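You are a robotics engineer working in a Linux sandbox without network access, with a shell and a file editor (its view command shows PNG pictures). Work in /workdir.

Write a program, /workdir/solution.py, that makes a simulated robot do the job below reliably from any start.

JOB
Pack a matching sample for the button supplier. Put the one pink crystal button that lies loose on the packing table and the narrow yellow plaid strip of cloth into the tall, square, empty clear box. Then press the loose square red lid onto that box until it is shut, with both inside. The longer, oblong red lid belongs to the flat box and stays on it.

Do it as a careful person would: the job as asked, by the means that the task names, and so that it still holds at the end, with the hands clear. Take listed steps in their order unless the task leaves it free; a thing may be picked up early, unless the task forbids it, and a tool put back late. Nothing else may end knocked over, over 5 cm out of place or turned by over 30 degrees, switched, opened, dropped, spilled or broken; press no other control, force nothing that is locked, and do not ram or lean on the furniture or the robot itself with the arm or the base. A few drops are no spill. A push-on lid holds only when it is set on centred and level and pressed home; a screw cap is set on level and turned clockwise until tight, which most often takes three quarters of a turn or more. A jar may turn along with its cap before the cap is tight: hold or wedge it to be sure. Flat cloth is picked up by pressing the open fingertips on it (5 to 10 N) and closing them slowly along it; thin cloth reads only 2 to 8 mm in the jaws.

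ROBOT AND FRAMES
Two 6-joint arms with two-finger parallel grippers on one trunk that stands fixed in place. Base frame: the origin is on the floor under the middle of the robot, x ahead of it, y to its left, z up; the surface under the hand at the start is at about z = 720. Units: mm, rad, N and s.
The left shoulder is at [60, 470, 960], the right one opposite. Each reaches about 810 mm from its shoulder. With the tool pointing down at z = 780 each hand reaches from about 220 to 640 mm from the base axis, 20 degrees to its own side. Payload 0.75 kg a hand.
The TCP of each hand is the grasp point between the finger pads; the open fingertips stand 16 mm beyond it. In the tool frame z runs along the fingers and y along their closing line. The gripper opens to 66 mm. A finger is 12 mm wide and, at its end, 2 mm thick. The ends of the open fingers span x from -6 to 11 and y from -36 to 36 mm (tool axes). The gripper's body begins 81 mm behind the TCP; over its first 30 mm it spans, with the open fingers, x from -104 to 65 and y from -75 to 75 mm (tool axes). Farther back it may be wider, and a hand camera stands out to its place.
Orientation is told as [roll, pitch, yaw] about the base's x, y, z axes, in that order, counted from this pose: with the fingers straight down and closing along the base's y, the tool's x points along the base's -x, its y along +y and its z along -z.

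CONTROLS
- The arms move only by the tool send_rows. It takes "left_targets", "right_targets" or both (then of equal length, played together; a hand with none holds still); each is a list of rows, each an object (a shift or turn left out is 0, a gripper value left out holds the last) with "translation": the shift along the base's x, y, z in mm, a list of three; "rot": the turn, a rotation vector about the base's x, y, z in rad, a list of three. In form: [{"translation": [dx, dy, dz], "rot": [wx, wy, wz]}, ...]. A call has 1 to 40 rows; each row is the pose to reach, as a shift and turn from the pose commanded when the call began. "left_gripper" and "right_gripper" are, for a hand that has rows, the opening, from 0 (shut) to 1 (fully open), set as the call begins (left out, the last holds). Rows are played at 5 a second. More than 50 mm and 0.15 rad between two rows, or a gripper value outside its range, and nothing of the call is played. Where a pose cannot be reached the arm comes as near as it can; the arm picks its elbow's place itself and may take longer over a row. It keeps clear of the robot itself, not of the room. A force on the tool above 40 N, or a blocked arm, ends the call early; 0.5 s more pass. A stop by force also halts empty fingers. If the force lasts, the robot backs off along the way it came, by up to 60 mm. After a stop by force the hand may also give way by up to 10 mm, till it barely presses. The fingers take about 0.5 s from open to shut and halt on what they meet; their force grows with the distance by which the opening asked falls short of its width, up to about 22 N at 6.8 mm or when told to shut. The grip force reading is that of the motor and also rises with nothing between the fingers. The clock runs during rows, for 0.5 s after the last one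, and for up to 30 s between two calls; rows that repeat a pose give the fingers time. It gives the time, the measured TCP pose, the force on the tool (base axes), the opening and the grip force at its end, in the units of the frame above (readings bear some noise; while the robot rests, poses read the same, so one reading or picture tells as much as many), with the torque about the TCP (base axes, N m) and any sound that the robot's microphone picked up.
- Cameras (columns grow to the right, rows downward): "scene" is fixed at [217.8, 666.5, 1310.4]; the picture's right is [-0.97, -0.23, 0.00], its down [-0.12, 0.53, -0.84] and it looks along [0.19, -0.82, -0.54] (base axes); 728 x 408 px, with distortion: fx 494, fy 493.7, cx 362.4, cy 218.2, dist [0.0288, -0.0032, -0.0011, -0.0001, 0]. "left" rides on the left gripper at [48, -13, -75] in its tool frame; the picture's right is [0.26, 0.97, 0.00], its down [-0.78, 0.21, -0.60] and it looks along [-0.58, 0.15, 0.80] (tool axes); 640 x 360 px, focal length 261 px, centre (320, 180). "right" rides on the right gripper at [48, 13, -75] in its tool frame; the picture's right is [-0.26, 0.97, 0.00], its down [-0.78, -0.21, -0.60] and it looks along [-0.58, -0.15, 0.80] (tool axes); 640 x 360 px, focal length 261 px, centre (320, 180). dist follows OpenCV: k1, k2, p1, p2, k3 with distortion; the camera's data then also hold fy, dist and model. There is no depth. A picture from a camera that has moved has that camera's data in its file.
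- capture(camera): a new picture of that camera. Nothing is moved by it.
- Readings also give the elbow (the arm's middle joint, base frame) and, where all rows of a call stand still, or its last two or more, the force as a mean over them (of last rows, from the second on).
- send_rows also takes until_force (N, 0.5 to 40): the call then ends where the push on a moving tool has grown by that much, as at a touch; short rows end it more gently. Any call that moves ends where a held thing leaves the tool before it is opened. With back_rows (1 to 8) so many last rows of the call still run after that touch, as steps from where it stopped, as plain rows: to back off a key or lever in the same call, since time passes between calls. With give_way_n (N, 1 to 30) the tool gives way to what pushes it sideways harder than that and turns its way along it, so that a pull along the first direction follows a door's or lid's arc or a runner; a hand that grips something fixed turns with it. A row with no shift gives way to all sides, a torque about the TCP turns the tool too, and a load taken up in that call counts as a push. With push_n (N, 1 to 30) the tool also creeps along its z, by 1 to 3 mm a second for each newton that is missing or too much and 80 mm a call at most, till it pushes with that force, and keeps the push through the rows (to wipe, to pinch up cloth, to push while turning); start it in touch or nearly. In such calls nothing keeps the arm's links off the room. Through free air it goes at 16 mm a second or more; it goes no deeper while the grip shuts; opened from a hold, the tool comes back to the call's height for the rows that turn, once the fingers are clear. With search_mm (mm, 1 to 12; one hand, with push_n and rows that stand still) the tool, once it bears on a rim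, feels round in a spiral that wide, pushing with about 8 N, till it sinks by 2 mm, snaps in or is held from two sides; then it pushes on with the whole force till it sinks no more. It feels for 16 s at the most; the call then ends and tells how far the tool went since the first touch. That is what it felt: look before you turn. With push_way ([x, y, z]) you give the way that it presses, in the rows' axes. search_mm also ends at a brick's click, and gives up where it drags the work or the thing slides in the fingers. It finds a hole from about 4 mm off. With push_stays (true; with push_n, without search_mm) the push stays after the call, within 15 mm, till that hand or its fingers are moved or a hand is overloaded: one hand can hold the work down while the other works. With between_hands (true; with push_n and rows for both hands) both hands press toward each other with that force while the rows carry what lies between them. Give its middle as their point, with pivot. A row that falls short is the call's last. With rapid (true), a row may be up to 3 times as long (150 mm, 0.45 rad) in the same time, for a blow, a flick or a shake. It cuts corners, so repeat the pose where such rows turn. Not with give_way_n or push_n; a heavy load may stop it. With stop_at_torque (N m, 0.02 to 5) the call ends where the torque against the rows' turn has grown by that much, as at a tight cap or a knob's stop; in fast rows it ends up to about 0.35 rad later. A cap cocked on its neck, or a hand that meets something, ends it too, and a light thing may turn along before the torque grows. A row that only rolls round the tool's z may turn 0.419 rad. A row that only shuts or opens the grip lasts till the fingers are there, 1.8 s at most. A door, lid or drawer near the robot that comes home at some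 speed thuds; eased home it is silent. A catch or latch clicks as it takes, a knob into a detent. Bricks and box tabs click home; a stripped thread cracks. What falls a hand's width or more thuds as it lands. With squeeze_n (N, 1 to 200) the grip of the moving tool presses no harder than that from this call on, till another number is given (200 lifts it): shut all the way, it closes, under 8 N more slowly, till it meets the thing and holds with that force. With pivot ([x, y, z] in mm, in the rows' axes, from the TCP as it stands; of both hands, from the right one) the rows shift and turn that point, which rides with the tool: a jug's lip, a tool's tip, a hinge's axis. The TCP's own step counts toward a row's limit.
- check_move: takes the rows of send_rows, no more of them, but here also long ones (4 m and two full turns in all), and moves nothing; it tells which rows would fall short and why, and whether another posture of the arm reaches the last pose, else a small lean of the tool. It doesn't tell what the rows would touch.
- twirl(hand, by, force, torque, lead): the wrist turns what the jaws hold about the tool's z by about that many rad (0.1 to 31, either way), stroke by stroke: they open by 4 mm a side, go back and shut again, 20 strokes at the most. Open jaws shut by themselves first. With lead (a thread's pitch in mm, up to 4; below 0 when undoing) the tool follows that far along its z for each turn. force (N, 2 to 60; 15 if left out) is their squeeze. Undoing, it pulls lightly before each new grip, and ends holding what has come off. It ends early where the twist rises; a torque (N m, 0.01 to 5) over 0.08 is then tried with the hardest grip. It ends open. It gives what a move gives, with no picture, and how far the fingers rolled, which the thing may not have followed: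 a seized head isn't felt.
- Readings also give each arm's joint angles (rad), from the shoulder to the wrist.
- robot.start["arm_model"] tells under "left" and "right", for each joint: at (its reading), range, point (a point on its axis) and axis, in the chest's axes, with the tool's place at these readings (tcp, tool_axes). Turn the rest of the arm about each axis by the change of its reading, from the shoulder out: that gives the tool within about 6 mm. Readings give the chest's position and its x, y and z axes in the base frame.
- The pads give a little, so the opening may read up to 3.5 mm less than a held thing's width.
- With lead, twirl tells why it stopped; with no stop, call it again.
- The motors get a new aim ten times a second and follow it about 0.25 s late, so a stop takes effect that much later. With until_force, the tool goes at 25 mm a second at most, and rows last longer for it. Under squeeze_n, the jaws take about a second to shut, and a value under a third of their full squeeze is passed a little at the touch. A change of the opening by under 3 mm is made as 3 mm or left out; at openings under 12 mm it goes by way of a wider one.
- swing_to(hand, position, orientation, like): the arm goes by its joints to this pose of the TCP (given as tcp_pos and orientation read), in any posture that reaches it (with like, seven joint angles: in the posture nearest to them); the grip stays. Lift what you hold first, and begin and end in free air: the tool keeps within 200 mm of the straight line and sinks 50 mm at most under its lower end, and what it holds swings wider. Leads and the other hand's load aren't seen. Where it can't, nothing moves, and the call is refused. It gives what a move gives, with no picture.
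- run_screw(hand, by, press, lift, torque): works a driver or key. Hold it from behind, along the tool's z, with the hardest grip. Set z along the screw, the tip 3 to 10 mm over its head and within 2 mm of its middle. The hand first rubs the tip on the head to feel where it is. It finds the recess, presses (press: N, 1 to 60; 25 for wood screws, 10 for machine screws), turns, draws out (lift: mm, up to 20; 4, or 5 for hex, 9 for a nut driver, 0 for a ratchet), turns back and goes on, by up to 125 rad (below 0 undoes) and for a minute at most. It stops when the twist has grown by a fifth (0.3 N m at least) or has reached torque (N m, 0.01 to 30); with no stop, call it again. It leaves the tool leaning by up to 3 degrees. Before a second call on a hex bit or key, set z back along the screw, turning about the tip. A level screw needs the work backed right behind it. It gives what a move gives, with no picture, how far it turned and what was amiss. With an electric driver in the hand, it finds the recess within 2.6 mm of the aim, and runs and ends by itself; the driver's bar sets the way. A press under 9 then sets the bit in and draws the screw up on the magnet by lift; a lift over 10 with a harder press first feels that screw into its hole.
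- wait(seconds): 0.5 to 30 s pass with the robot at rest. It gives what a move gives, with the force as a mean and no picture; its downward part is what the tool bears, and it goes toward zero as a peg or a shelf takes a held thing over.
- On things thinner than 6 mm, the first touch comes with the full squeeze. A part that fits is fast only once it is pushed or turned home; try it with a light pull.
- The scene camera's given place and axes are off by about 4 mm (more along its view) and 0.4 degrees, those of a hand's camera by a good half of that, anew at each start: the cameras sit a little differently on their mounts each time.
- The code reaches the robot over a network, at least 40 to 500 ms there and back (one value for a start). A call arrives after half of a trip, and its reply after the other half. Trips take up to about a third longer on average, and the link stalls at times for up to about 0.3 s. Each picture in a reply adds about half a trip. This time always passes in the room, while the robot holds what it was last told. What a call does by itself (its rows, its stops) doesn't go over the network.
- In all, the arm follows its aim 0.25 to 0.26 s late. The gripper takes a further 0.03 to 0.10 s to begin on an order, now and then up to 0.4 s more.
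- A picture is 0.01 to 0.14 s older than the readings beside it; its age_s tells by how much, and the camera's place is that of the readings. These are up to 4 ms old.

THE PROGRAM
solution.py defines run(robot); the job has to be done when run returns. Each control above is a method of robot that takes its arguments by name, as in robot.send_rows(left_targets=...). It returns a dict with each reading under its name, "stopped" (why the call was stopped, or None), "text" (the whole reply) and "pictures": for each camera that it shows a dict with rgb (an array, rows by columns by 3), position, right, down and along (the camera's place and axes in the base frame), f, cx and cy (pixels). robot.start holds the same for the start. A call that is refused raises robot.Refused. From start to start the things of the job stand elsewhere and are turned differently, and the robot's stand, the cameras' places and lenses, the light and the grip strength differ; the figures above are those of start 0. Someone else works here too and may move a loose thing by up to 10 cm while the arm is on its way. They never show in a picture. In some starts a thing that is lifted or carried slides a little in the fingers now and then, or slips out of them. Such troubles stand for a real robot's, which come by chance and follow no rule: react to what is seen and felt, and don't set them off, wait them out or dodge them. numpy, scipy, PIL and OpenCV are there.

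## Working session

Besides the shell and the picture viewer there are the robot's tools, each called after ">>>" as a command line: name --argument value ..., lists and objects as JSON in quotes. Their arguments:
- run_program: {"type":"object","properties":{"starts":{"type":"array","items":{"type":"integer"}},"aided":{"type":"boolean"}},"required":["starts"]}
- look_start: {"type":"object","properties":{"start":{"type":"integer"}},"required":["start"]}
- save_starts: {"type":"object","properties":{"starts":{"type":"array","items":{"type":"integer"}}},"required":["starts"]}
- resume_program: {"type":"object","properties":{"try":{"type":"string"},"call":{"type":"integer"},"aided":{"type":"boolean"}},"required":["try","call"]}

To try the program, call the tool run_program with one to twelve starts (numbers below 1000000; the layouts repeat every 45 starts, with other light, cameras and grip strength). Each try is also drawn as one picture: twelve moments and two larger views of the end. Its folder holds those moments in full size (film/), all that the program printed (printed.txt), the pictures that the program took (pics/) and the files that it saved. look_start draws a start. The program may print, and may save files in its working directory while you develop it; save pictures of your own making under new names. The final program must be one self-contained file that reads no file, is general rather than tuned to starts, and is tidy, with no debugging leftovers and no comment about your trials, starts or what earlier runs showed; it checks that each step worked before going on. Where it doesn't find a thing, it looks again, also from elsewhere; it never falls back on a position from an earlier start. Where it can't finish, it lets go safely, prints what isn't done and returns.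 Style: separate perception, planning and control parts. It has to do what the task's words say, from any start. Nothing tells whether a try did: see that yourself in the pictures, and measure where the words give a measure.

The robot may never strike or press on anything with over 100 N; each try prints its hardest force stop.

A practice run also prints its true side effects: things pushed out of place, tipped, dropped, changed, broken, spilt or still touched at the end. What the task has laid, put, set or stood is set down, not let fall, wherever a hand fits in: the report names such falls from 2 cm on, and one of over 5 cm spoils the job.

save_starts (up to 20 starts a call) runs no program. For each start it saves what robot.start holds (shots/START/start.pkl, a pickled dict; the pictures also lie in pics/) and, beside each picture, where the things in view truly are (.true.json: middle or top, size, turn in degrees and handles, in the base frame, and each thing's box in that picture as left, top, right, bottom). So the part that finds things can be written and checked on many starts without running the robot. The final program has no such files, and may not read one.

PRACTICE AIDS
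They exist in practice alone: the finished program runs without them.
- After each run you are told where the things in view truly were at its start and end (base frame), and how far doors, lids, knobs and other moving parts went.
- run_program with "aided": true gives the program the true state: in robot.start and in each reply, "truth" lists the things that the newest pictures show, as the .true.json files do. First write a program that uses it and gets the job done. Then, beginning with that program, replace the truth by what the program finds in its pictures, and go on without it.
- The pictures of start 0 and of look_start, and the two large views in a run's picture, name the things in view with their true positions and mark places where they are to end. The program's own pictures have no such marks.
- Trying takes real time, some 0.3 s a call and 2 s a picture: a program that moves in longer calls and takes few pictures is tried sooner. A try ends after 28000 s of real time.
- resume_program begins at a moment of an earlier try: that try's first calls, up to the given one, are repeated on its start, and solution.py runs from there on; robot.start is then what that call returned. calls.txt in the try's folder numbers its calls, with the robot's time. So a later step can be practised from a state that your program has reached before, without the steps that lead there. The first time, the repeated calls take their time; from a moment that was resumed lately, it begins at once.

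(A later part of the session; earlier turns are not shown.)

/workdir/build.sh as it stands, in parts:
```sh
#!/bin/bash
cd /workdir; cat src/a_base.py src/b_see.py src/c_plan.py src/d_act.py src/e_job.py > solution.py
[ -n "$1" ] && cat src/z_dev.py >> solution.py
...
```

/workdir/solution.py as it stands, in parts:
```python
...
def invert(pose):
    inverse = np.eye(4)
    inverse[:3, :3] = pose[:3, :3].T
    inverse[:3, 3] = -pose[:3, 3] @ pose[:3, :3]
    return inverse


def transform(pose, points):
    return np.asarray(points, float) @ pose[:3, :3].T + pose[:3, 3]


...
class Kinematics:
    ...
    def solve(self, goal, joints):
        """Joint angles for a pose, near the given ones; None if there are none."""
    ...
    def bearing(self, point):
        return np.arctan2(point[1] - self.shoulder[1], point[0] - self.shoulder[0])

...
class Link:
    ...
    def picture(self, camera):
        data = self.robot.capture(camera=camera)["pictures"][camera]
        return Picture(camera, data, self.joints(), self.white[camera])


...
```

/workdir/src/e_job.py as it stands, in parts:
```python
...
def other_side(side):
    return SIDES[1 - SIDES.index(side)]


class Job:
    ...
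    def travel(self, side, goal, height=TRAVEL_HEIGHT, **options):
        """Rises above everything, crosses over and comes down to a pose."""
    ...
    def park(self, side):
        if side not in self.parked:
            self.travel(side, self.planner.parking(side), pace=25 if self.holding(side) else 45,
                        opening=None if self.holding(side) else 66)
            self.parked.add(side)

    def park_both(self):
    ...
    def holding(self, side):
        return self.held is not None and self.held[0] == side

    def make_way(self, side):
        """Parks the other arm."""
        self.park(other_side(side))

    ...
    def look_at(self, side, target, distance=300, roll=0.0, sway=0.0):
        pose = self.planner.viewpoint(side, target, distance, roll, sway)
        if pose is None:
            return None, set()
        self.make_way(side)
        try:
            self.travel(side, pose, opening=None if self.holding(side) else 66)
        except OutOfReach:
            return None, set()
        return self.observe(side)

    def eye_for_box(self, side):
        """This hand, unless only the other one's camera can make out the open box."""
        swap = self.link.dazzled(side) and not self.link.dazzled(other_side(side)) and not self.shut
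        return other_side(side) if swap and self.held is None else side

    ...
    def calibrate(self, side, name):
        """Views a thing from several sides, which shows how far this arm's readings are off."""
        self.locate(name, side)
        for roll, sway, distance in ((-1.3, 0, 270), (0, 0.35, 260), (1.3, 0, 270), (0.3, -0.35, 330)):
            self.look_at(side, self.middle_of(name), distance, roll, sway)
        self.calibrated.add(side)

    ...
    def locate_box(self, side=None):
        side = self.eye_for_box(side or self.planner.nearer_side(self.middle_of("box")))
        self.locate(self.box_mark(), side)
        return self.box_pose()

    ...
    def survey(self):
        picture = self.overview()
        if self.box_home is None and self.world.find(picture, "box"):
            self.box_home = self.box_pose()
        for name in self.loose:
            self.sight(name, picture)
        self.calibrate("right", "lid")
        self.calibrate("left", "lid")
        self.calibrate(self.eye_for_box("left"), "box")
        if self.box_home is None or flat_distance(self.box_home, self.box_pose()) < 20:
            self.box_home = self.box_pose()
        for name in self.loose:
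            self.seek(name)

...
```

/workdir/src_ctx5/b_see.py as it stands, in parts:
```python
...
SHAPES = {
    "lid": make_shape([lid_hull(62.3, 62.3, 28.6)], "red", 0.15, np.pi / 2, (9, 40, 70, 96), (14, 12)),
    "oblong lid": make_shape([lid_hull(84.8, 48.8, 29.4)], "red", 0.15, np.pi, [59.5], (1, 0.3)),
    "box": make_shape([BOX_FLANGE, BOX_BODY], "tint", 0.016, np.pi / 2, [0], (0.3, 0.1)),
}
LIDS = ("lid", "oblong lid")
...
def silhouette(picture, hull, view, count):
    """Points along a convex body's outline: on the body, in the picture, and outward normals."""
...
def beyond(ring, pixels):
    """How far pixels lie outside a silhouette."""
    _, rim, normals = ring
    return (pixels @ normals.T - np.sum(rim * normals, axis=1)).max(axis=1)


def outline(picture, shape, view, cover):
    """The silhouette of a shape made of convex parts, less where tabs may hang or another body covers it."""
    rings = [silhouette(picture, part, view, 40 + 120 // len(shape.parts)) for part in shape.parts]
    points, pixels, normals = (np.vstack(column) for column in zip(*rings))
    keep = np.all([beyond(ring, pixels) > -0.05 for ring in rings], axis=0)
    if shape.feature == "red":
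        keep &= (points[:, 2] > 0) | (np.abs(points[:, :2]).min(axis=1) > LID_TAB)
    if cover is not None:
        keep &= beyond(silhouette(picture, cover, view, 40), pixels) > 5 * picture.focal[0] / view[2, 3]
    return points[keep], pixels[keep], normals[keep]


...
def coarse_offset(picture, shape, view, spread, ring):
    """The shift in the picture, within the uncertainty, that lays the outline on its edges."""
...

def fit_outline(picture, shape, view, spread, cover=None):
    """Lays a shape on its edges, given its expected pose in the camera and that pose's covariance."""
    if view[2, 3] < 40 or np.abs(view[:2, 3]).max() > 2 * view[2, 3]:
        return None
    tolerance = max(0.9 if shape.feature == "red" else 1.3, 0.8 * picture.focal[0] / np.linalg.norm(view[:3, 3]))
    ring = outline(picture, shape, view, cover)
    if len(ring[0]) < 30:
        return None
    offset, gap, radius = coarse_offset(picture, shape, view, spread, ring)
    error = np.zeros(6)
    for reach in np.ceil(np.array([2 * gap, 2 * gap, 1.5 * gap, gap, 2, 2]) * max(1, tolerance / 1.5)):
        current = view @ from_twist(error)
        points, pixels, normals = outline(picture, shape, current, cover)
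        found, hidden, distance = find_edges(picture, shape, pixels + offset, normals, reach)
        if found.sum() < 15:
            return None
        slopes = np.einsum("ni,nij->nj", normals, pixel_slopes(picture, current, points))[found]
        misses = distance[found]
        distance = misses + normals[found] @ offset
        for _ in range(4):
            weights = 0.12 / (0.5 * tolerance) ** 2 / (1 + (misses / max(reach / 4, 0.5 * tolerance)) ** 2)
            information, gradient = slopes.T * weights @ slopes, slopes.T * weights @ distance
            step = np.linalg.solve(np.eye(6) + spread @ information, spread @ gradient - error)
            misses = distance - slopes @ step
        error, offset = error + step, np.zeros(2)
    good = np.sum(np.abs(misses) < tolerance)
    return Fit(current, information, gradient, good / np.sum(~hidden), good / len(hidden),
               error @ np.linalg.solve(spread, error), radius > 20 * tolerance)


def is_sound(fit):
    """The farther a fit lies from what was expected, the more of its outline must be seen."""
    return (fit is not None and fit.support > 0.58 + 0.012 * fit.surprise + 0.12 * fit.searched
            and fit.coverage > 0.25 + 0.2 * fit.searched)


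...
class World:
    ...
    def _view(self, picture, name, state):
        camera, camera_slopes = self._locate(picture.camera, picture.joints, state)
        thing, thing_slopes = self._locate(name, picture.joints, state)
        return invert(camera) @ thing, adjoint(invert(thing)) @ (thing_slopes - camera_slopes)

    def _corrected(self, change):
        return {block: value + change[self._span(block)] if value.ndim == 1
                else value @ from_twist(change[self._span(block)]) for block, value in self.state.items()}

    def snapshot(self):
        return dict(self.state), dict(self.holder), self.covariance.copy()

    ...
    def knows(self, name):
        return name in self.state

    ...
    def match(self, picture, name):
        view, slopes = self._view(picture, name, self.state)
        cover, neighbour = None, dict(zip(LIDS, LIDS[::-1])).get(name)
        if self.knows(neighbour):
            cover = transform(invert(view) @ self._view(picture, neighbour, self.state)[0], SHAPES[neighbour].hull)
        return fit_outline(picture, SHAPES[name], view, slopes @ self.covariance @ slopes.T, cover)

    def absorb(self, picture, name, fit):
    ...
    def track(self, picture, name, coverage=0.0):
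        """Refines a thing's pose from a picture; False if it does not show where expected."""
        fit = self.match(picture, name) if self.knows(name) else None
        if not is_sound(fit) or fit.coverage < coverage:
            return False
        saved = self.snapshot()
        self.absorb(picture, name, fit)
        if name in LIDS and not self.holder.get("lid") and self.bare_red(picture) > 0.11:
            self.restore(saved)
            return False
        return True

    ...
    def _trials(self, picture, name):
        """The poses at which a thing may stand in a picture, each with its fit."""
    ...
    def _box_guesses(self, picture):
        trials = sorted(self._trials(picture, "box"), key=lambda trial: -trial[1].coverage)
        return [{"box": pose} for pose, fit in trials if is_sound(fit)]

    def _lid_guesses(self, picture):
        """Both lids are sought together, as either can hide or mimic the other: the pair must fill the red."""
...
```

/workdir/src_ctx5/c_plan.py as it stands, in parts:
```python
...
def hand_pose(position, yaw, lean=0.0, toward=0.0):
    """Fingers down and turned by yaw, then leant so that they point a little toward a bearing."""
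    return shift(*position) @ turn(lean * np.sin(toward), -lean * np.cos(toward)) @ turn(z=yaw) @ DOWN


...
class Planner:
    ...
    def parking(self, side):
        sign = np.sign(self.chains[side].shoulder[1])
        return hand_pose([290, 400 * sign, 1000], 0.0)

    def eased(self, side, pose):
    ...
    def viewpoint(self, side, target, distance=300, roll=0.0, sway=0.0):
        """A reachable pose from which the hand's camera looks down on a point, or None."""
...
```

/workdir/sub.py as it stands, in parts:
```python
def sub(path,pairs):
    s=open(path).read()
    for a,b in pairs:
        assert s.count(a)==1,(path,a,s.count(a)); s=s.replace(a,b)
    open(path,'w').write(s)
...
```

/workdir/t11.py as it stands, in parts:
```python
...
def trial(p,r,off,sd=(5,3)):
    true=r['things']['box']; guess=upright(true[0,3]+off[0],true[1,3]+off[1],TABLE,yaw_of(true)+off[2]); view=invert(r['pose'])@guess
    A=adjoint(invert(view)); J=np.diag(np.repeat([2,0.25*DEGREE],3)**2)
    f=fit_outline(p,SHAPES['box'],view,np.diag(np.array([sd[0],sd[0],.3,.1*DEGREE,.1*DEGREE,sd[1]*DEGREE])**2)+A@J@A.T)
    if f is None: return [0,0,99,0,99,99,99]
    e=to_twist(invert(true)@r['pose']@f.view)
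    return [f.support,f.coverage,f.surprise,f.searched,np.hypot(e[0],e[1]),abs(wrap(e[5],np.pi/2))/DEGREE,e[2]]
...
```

View /workdir/v/rp.png

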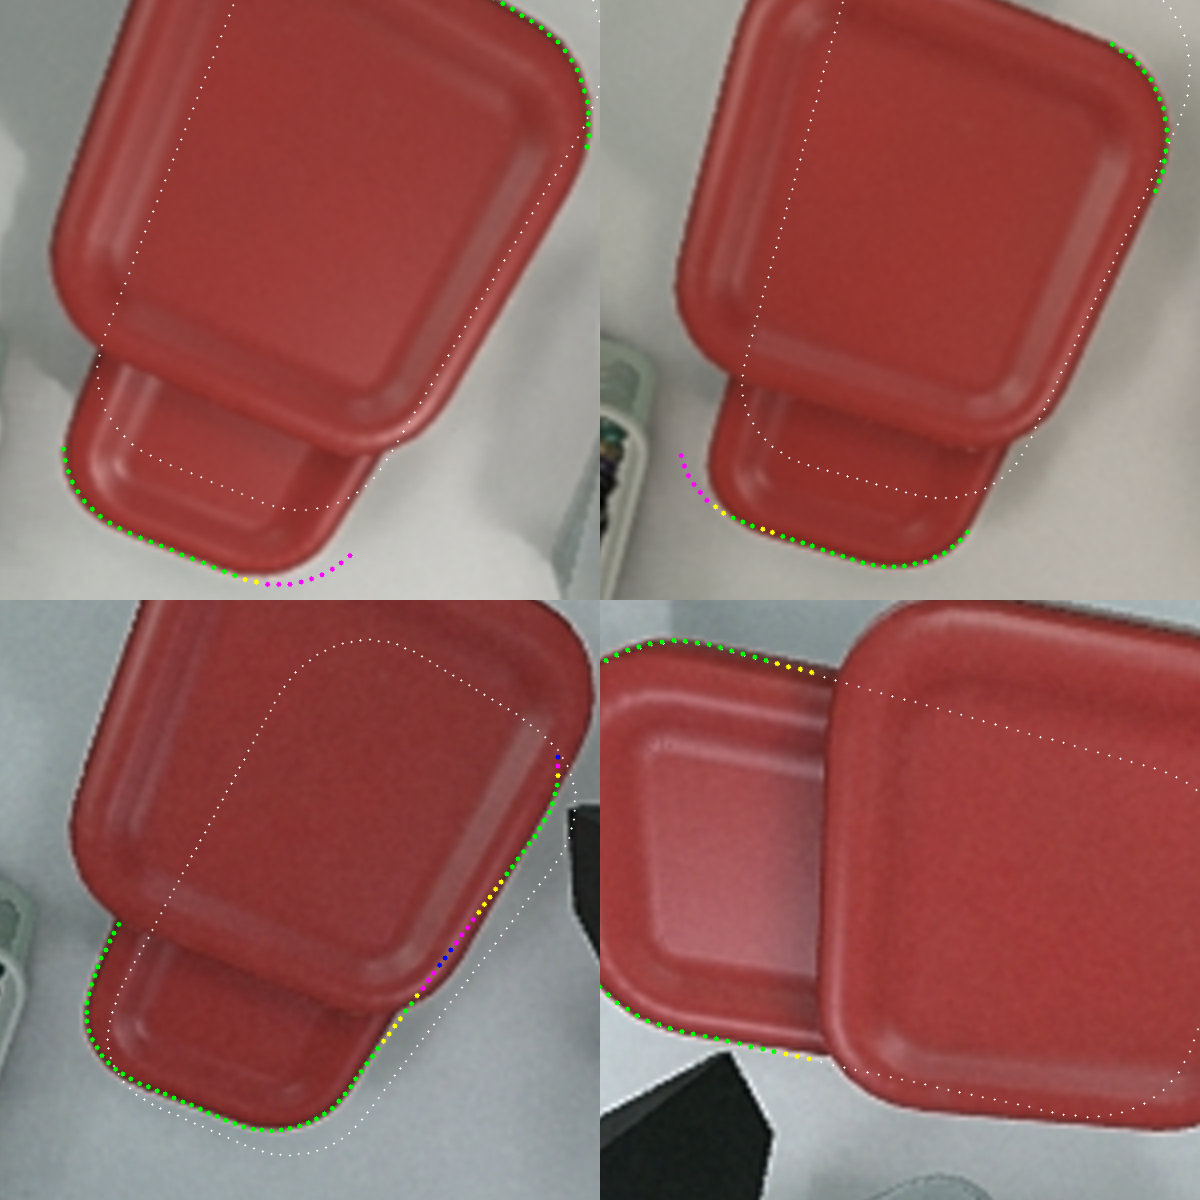

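```bash
cd /workdir; python3 - <<'E'
from sub import *
sub('src/b_see.py',[
("""        keep &= beyond(silhouette(picture, cover, view, 40), pixels) > 5 * picture.focal[0] / view[2, 3]
""","""        keep &= beyond(silhouette(picture, *cover, 40), pixels) > 5 * picture.focal[0] / view[2, 3]
"""),
('''def fit_outline(picture, shape, view, spread, cover=None):
    """Lays a shape on its edges, given its expected pose in the camera and that pose's covariance."""
''','''def fit_outline(picture, shape, view, spread, cover):
    """Lays a shape on its edges, given its expected pose in the camera and that pose's covariance.

    cover(error) gives the hull and view of a body that overlaps the shape, or None.
    """
'''),
("""    ring = outline(picture, shape, view, cover)
    if len(ring[0]) < 30:
        return None
    offset, gap, radius = coarse_offset(picture, shape, view, spread, ring)
    error = np.zeros(6)
""","""    error = np.zeros(6)
    ring = outline(picture, shape, view, cover(error))
    if len(ring[0]) < 30:
        return None
    offset, gap, radius = coarse_offset(picture, shape, view, spread, ring)
"""),
("""        points, pixels, normals = outline(picture, shape, current, cover)
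        found,""","""        points, pixels, normals = outline(picture, shape, current, cover(error))
        if len(points) < 15:
            return None
        found,"""),
("""        view, slopes = self._view(picture, name, self.state)
        cover, neighbour = None, dict(zip(LIDS, LIDS[::-1])).get(name)
        if self.knows(neighbour):
            cover = transform(invert(view) @ self._view(picture, neighbour, self.state)[0], SHAPES[neighbour].hull)
        return fit_outline(picture, SHAPES[name], view, slopes @ self.covariance @ slopes.T, cover)
""","""        def cover(error):
            if not self.knows(neighbour):
                return None
            change = self.covariance @ slopes.T @ np.linalg.solve(spread, error)
            return SHAPES[neighbour].hull, self._view(picture, neighbour, self._corrected(change))[0]

        view, slopes = self._view(picture, name, self.state)
        spread, neighbour = slopes @ self.covariance @ slopes.T, dict(zip(LIDS, LIDS[::-1])).get(name)
        return fit_outline(picture, SHAPES[name], view, spread, cover)
"""),
("""        if not is_sound(fit) or fit.coverage < coverage:
""","""        if not is_sound(fit) or fit.coverage < coverage or name == "oblong lid" and fit.support < 0.9:
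"""),
("""        trials = sorted(self._trials(picture, "box"), key=lambda trial: -trial[1].coverage)
        return [{"box": pose} for pose, fit in trials if is_sound(fit)]
""",'''        """A box that shows plainly but does not stand on the table means that the filter is too sure of itself."""
        trials = list(self._trials(picture, "box"))
        surprise = min([fit.surprise for _, fit in trials if fit.coverage > 0.8], default=0)
        if surprise > 10:
            self.covariance *= surprise
            trials = list(self._trials(picture, "box"))
        return [{"box": pose} for pose, fit in sorted(trials, key=lambda trial: -trial[1].coverage) if is_sound(fit)]
'''),
("""        saved = self.snapshot()
        for guess in (self._lid_guesses if name == "lid" else self._box_guesses)(picture)[:3]:
""","""        guesses = self._lid_guesses(picture) if name == "lid" else self._box_guesses(picture)
        saved = self.snapshot()
        for guess in guesses[:3]:
"""),
])
sub('src/c_plan.py',[
("""        sign = np.sign(self.chains[side].shoulder[1])
        return hand_pose([290, 400 * sign, 1000], 0.0)
""",'''        return hand_pose([290, 400 if side == "left" else -400, 1000], 0.0)

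    def waiting(self, side, height):
        """Where a laden hand keeps out of the other one's way: low over the table."""
        point = [320, 300 if side == "left" else -220, height]
        return hand_pose(point, self.chains[side].bearing(point))
''')])
sub('src/e_job.py',[
("""        if side not in self.parked:
            self.travel(side, self.planner.parking(side), pace=25 if self.holding(side) else 45,
                        opening=None if self.holding(side) else 66)
            self.parked.add(side)
""","""        if self.holding(side):
            height = self.held[1].carry_height
            self.travel(side, self.planner.waiting(side, height), height, pace=18)
        elif side not in self.parked:
            self.travel(side, self.planner.parking(side), pace=45, opening=66)
            self.parked.add(side)
"""),
("""        pose = self.planner.viewpoint(side, target, distance, roll, sway)
        if pose is None:
            return None, set()
        self.make_way(side)
        try:
            self.travel(side, pose, opening=None if self.holding(side) else 66)
""","""        side = other_side(side) if self.holding(side) else side
        pose = self.planner.viewpoint(side, target, distance, roll, sway)
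        if pose is None:
            return None, set()
        self.make_way(side)
        try:
            self.travel(side, pose, opening=66)
"""),
("""        self.calibrate(self.eye_for_box("left"), "box")
""","""        self.calibrate(self.eye_for_box("left"), "box")
        self.locate_box("right")
"""),
])
E
./build.sh dev; for r in 21 23 12; do echo == $r; python3 t40.py 032_start$r 22 solution.py | cut -c1-150; done
```

```text
1993 solution.py
== 21
6 right lid lid:1.00/0.85/0 [ 387.6 -136.7  787.5] 2 off [ 0. -0. -0.  0. -0.  0.] sd [6.7 6.7 8.9]
6 right oblong lid obl:1.00/1.00/4 [ 417.2 -122.   779.8] 2 off [ 0.1 -1.  -0.1  1.2  1.1 -0. ] sd [5.9 5.9 4. ]
8 right lid lid:1.00/1.00/6 [ 385.7 -127.9  793.1] 0 off [ 0.9 -0.9  0.6  0.2 -0.6  2.6] sd [5.4 5.6 3.5]
8 right oblong lid obl:1.00/1.00/1 [ 429.1 -117.4  779.8] 0 off [ 0.7 -1.1  1.   0.5 -1.2  2.7] sd [5.3 5.5 2.9]
10 right lid lid:1.00/1.00/3 [ 394.  -124.9  791.2] 0 off [ 1.1 -0.8  0.9 -0.3 -2.2  1.9] sd [5.3 4.4 2.2]
10 right oblong lid obl:0.98/0.84/0 [ 437.6 -114.3  779.7] 0 off [ 1.1 -0.9  0.8 -0.3 -2.2  2.2] sd [5.1 4.3 1.9]
10 right box box:0.95/0.89/3 [457.4  79.  720. ] 15 off [ 0.3 -0.5  0.6 -0.6 -2.1  1.9] sd [3.9 3.6 1.7]
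12 right lid lid:1.00/1.00/1 [ 401.4 -129.7  791.2] 0 off [ 0.3 -0.4  0.5 -0.7 -2.3  1.7] sd [4.  3.8 1.9]
12 right oblong lid obl:1.00/0.72/0 [ 444.6 -119.4  779.4] 0 off [ 0.3 -0.4  0.5 -0.7 -2.4  1.7] sd [3.9 3.7 1.7]
12 right box box:0.97/0.28/0 [457.6  79.  720. ] 15 off [ 0.2 -0.5  0.5 -0.7 -2.4  1.6] sd [3.8 3.4 1.6]
14 right lid lid:0.99/0.99/1 [ 402.4 -129.1  791. ] 0 off [ 0.2 -0.3  0.4 -0.8 -2.4  1.6] sd [3.  3.7 1.6]
14 right oblong lid obl:0.98/0.80/1 [ 445.  -118.6  779.4] 0 off [ 0.2 -0.3  0.3 -0.7 -2.4  1.8] sd [3.  3.6 1.5]
14 right box box:0.93/0.61/1 [457.3  79.6 720.1] 15 off [ 0.3 -0.4  0.6 -0.8 -2.5  1.9] sd [2.8 3.3 1.4]
16 right lid lid:1.00/1.00/0 [ 401.6 -129.1  790.7] 0 off [ 0.3 -0.4  0.5 -0.8 -2.5  1.8] sd [2.9 3.5 1.4]
16 right oblong lid obl:1.00/1.00/2 [ 444.9 -118.8  779.1] 0 off [ 0.3 -0.4  0.6 -0.8 -2.5  1.7] sd [2.9 3.5 1.3]
16 right box box:0.95/0.46/1 [456.7  79.3 720.1] 15 off [ 0.3 -0.3  0.5 -0.8 -2.5  1.8] sd [2.9 3.4 1.3]
18 right lid lid:0.98/0.98/0 [ 401.7 -128.8  790.5] 0 off [ 0.4 -0.2  0.4 -0.8 -2.5  1.8] sd [3.2 2.7 1.4]
18 right oblong lid obl:1.00/1.00/1 [ 445.3 -118.6  778.9] 0 off [ 0.5 -0.2  0.3 -0.8 -2.4  2. ] sd [3.1 2.7 1.4]
18 right box box:0.91/0.88/0 [457.2  79.4 720.1] 15 off [ 0.5 -0.2  0.3 -0.9 -2.4  1.9] sd [3.1 2.7 1.3]
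21 left lid lid:1.00/1.00/2 [ 400.8 -128.1  790.7] 0 off [ 0.   0.1 -0.1 -2.   0.6 -2.9] sd [4.  2.7 3.4]
21 left oblong lid obl:1.00/0.65/0 [ 443.9 -117.1  778.9] 0 off [ 0.   0.1 -0.3 -1.9  0.9 -2.6] sd [3.6 2.5 2.8]
21 left box box:1.00/0.28/1 [453.5  82.1 720.1] 16 off [ 0.   0.1 -0.7 -1.9  1.7 -2.8] sd [3.4 2.5 1.6]
== 23
6 right lid lid:1.00/1.00/0 [ 451.3 -181.3  779.8] 1 off [-0.1  0.5  0.3 -0.1  0.1  0.1] sd [6.5 6.8 9.8]
6 right oblong lid obl:1.00/1.00/5 [ 480.  -165.9  779.8] 1 off [ 0.1 -0.5  0.2  1.2  1.6 -0.2] sd [5.6 6.1 4.2]
8 right lid lid:1.00/1.00/1 [ 438.1 -176.9  789.8] 1 off [ 0.2 -0.4  0.1  1.   1.6 -0.3] sd [5.  6.2 3.5]
8 right oblong lid obl:1.00/1.00/0 [ 481.7 -166.1  779.8] 1 off [ 0.2 -0.4  0.1  0.9  1.6 -0.2] sd [4.9 6.1 2.5]
8 right box box:1.00/0.57/1 [428.    5.1 720. ] 48 off [-0.3 -0.4  0.1  1.   1.6  0.3] sd [3.8 4.8 1.9]
10 right lid lid:1.00/1.00/1 [ 441.4 -179.1  790. ] 0 off [-0.3 -0.3  0.1  1.1  1.5  0.3] sd [4.3 3.8 1.8]
10 right oblong lid obl:1.00/1.00/2 [ 484.2 -168.7  779.6] 0 off [-0.  -0.4  0.1  1.   1.7  0.9] sd [3.6 3.7 1.5]
10 right box box:0.99/0.96/1 [428.2   5.1 720. ] 48 off [-0.1 -0.2 -0.1  0.9  1.9  0.6] sd [3.4 3.5 1.4]
12 right lid lid:1.00/1.00/0 [ 441.1 -179.7  791. ] 0 off [-0.1 -0.1 -0.2  0.9  1.8  0.6] sd [3.8 3.7 1.6]
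12 right oblong lid obl:0.97/0.58/0 [ 484.6 -169.6  779.4] 0 off [-0.2 -0.1 -0.2  0.9  1.8  0.7] sd [3.7 3.7 1.3]
14 right lid lid:1.00/1.00/1 [ 441.5 -179.1  790.8] 0 off [-0.3 -0.  -0.4  1.   1.8  0.6] sd [2.8 3.8 1.5]
14 right oblong lid obl:1.00/1.00/0 [ 484.8 -169.   779.3] 0 off [-0.2  0.  -0.4  1.   1.8  0.6] sd [2.7 3.8 1.4]
14 right box box:0.89/0.61/0 [428.7   5.8 720.1] 48 off [-0.2 -0.  -0.4  0.9  1.8  0.6] sd [2.7 3.7 1.3]
16 right lid lid:1.00/1.00/0 [ 441.6 -179.1  790.7] 0 off [-0.2 -0.1 -0.4  0.9  1.8  0.5] sd [3.  3.9 1.3]
16 right oblong lid obl:1.00/0.92/0 [ 485.1 -169.   779.3] 0 off [-0.2 -0.  -0.4  0.9  1.8  0.4] sd [2.9 3.8 1.2]
16 right box box:0.96/0.91/0 [428.6   5.8 720.1] 48 off [-0.2 -0.  -0.4  0.9  1.8  0.5] sd [2.9 3.7 1.2]
18 right lid lid:1.00/1.00/0 [ 441.7 -178.8  790.6] 0 off [-0.2  0.  -0.4  0.9  1.8  0.5] sd [3.2 2.9 1.2]
18 right oblong lid obl:1.00/1.00/1 [ 485.1 -168.6  779.2] 0 off [-0.1  0.  -0.4  0.9  1.9  0.7] sd [3.1 2.9 1.2]
18 right box box:1.00/0.51/0 [428.7   5.8 720.1] 48 off [-0.1  0.1 -0.4  0.9  1.9  0.6] sd [3.1 2.9 1.2]
21 left lid lid:1.00/1.00/2 [ 441.8 -179.5  790.8] 0 off [ 0.1 -0.5  0.4  1.   1.5 -2. ] sd [3.8 2.9 4. ]
21 left oblong lid obl:1.00/0.44/0 [ 485.4 -169.5  779.1] 0 off [-0.  -0.4  0.5  1.2  1.1 -2.3] sd [3.6 2.9 3.4]
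21 left box box:0.97/0.31/1 [428.8   4.5 720.1] 49 off [-0.2 -0.4  0.8  1.5  0.6 -2.7] sd [3.4 2.5 1.6]
== 12
6 right lid lid:1.00/0.99/0 [ 442.6 -128.6  790.6] 0 off [-0.  0.  0. -0. -0. -0.] sd [6.6 6.9 9. ]
6 right oblong lid obl:1.00/1.00/1 [ 488.1 -111.1  779.7] 178 off [-0.1  0.  -0.1  0.5 -0.7  0.4] sd [5.8 6.2 4. ]
8 right lid lid:1.00/1.00/1 [ 447.5 -125.4  791.9] 0 off [ 0.3  0.2 -0.2 -0.5 -0.7  0.2] sd [5.2 6.2 3.2]
8 right oblong lid obl:1.00/1.00/1 [ 491.3 -115.3  779.7] 179 off [ 0.4  0.2 -0.1 -0.6 -0.8  0.6] sd [5.2 6.1 2.4]
8 right box box:1.00/0.62/1 [476.5  67.9 720. ] 38 off [ 0.4  0.   0.1 -1.4 -0.4  0.2] sd [3.7 4.7 2. ]
10 right lid lid:1.00/1.00/1 [ 448.  -131.6  790.6] 0 off [ 0.3  0.   0.2 -1.3 -0.4 -0. ] sd [4.3 3.6 1.9]
10 right oblong lid obl:1.00/1.00/1 [ 491.1 -120.1  779.4] 179 off [ 0.4 -0.1  0.3 -1.4 -0.5  0.5] sd [3.7 3.5 1.7]
10 right box box:0.99/0.93/1 [476.1  67.8 720. ] 38 off [ 0.4 -0.   0.3 -1.5 -0.5  0.1] sd [3.5 3.4 1.5]
12 right lid lid:1.00/1.00/0 [ 447.7 -131.3  790.7] 0 off [ 0.4 -0.   0.3 -1.5 -0.5  0.1] sd [3.9 3.6 1.6]
12 right oblong lid obl:1.00/0.57/0 [ 491.1 -120.6  779.1] -180 off [ 0.4 -0.   0.3 -1.5 -0.5  0.1] sd [3.9 3.5 1.4]
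14 right lid lid:1.00/1.00/0 [ 447.5 -131.3  790.6] 0 off [ 0.4 -0.1  0.3 -1.4 -0.5  0.1] sd [2.8 3.8 1.5]
14 right oblong lid obl:1.00/1.00/0 [ 490.7 -120.8  779.1] -180 off [ 0.4 -0.   0.3 -1.4 -0.4  0.2] sd [2.8 3.8 1.4]
14 right box box:0.96/0.49/0 [475.9  67.8 720. ] 38 off [ 0.4 -0.   0.3 -1.4 -0.4  0.2] sd [2.8 3.5 1.4]
16 right lid lid:1.00/1.00/0 [ 447.  -131.3  790.7] 0 off [ 0.4 -0.1  0.3 -1.4 -0.4  0.2] sd [3.  3.7 1.4]
16 right oblong lid obl:1.00/1.00/1 [ 490.4 -121.1  779.1] -180 off [ 0.4 -0.1  0.3 -1.4 -0.5  0.1] sd [2.9 3.7 1.3]
16 right box box:0.99/0.76/0 [475.4  67.3 720. ] 38 off [ 0.5 -0.1  0.3 -1.4 -0.5  0.2] sd [2.9 3.6 1.2]
18 right lid lid:1.00/1.00/0 [ 446.7 -131.5  790.7] 0 off [ 0.5  0.   0.3 -1.3 -0.4  0.2] sd [3.4 2.8 1.3]
18 right oblong lid obl:1.00/1.00/1 [ 490.  -121.   778.9] 180 off [ 0.5 -0.   0.3 -1.4 -0.4  0.4] sd [3.2 2.8 1.3]
18 right box box:0.98/0.79/1 [475.1  67.3 720. ] 38 off [ 0.5  0.1  0.3 -1.4 -0.3  0.2] sd [3.2 2.8 1.2]
21 left lid lid:1.00/1.00/0 [ 447.1 -132.1  790.8] 0 off [ 0.2 -0.4 -0.2  0.3 -0.2  1.2] sd [4.6 3.3 3.3]
21 left oblong lid obl:1.00/0.88/0 [ 490.5 -121.5  778.9] -180 off [ 0.1 -0.4 -0.3  0.4  0.   1.4] sd [3.7 2.9 2.8]
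21 left box box:1.00/0.52/0 [476.3  66.4 720. ] 37 off [ 0.1 -0.4 -0.1  0.4 -0.3  1.4] sd [3.6 2.7 1.6]
```

```bash
cd /workdir; head -30 t33.py; (timeout 500 python3 t33.py raw 0 2 > /tmp/a0.txt 2>&1 & timeout 500 python3 t33.py raw 1 2 > /tmp/a1.txt 2>&1; wait); tail -12 /tmp/a0.txt; tail -12 /tmp/a1.txt
```

```text
# hand-level joint lid search on recorded pictures: mode cal / raw
import pickle,glob,sys,time,copy
exec(open('ds.py').read().replace("set/*.pkl","set3/*.pkl"))
np.set_printoptions(precision=0)
ST={}
def world_of(r,mode):
    if r['run'] not in ST: ST[r['run']]=pickle.load(open(f"runs/{r['run']}/log.pkl",'rb'))[0][2]
    L=ST[r['run']]; ch={s:Kinematics(L,s) for s in SIDES}; w=World(L,ch,{s:np.array(L[s+'_joint angles'])[Kinematics.JOINTS] for s in SIDES}); w.last_joints=r['joints']
    if mode!='raw':
        w.state={k:v for k,v in r['state'].items() if k not in SHAPES or (k=='oblong lid' and mode=='known')}
        for s in SIDES: w._reset(s+' joints',np.ones(6)*0.15*DEGREE); w._reset(s,np.repeat([.7,.1*DEGREE],3))
        if mode=='known' and 'oblong lid' in w.state: w.holder['oblong lid']=None; w._reset('oblong lid',[1,1,1,.003,.003,.01])
    w._reset('jitter',np.repeat([1.0,0.15*DEGREE],3)); return w
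LG={}
def opening_of(r):
    if r['run'] not in LG: LG[r['run']]=pickle.load(open(f"runs/{r['run']}/log.pkl",'rb'))
    return [e[2] for e in LG[r['run']][:r['call']] if e[0]!='cap'][-1][r['camera']+'_opening']
def true_lid(r):
    T=r['truth'].get('lid'); return None if T is None else np.array(T['centre'])
def usable(r):
    T=true_lid(r)
    if r['camera']=='scene' or T is None or (r['held'] and r['held'][1]=='lid') or 'lid' not in r['fresh']: return False
    c=transform(invert(r['pose']),T); u=c[:2]/c[2]*r['data']['f']
    return 200<c[2]<450 and abs(u[0])<220 and -165<u[1]<60
if __name__=='__main__':
  mode=sys.argv[1]; R=[r for r in SET if usable(r) and (mode!="known" or abs(r["truth"]["lid"]["centre"][2]-791)>3 and abs(r["truth"]["lid"]["centre"][2]-812)>2 and "031_start12" not in r["run"])]; n=bad=none=0; bares=[]
  for r in R[int(sys.argv[2])::int(sys.argv[3])]:
    T=r['truth']['lid']; w=world_of(r,mode); w.lid_may_lean=15<T['tilt']<165; p=pic_of(r); ok=w.find(p,'lid'); n+=1
    s=f"{r['run']} {r['call']} {r['camera'][0]} T{T['centre']} t{T['tilt']}"
    if not ok: none+=1; print(s,'none'); continue
031_start12 429 l T[432.0, -185.0, 769.0] t32 none
031_start15 20 l T[397.0, -180.0, 791.0] t7 none
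031_start15 34 l T[397.0, -180.0, 791.0] t7 err [ 81. -18. -38.] bare 0.01
031_start15 101 l T[397.0, -180.0, 791.0] t7 none
031_start15 107 l T[397.0, -180.0, 791.0] t7 none
031_start15 152 r T[352.0, 26.0, 813.0] t0 none
031_start17 5 r T[397.0, -130.0, 791.0] t7 err [118.  51. -22.] bare 0.03
031_start17 28 l T[397.0, -130.0, 791.0] t7 none
031_start17 77 r T[397.0, -130.0, 791.0] t7 none
031_start17 118 r T[397.0, -130.0, 791.0] t7 none
031_start20 50 l T[397.0, -80.0, 791.0] t7 none
raw 278 bad 13 none 58 bare pct [0.0, 0.014, 0.058, 0.104]
031_start12 389 r T[434.0, -185.0, 769.0] t32 err [  5. -10. -32.] bare 0.00
031_start14 71 r T[397.0, -80.0, 791.0] t7 err [-15. -31.  30.] bare 0.03
031_start15 13 r T[397.0, -180.0, 791.0] t7 none
031_start15 26 l T[397.0, -180.0, 791.0] t7 none
031_start15 69 l T[397.0, -180.0, 791.0] t7 none
031_start17 75 r T[397.0, -130.0, 791.0] t7 none
031_start17 85 r T[397.0, -130.0, 791.0] t7 none
031_start17 110 r T[397.0, -130.0, 791.0] t7 err [ 96.  44. -27.] bare 0.10
031_start17 150 l T[349.0, 22.0, 813.0] t0 none
031_start20 139 l T[397.0, -80.0, 791.0] t7 none
031_start20 169 l T[278.0, 48.0, 813.0] t0 none
raw 278 bad 8 none 64 bare pct [0.0, 0.034, 0.068, 0.1]
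```

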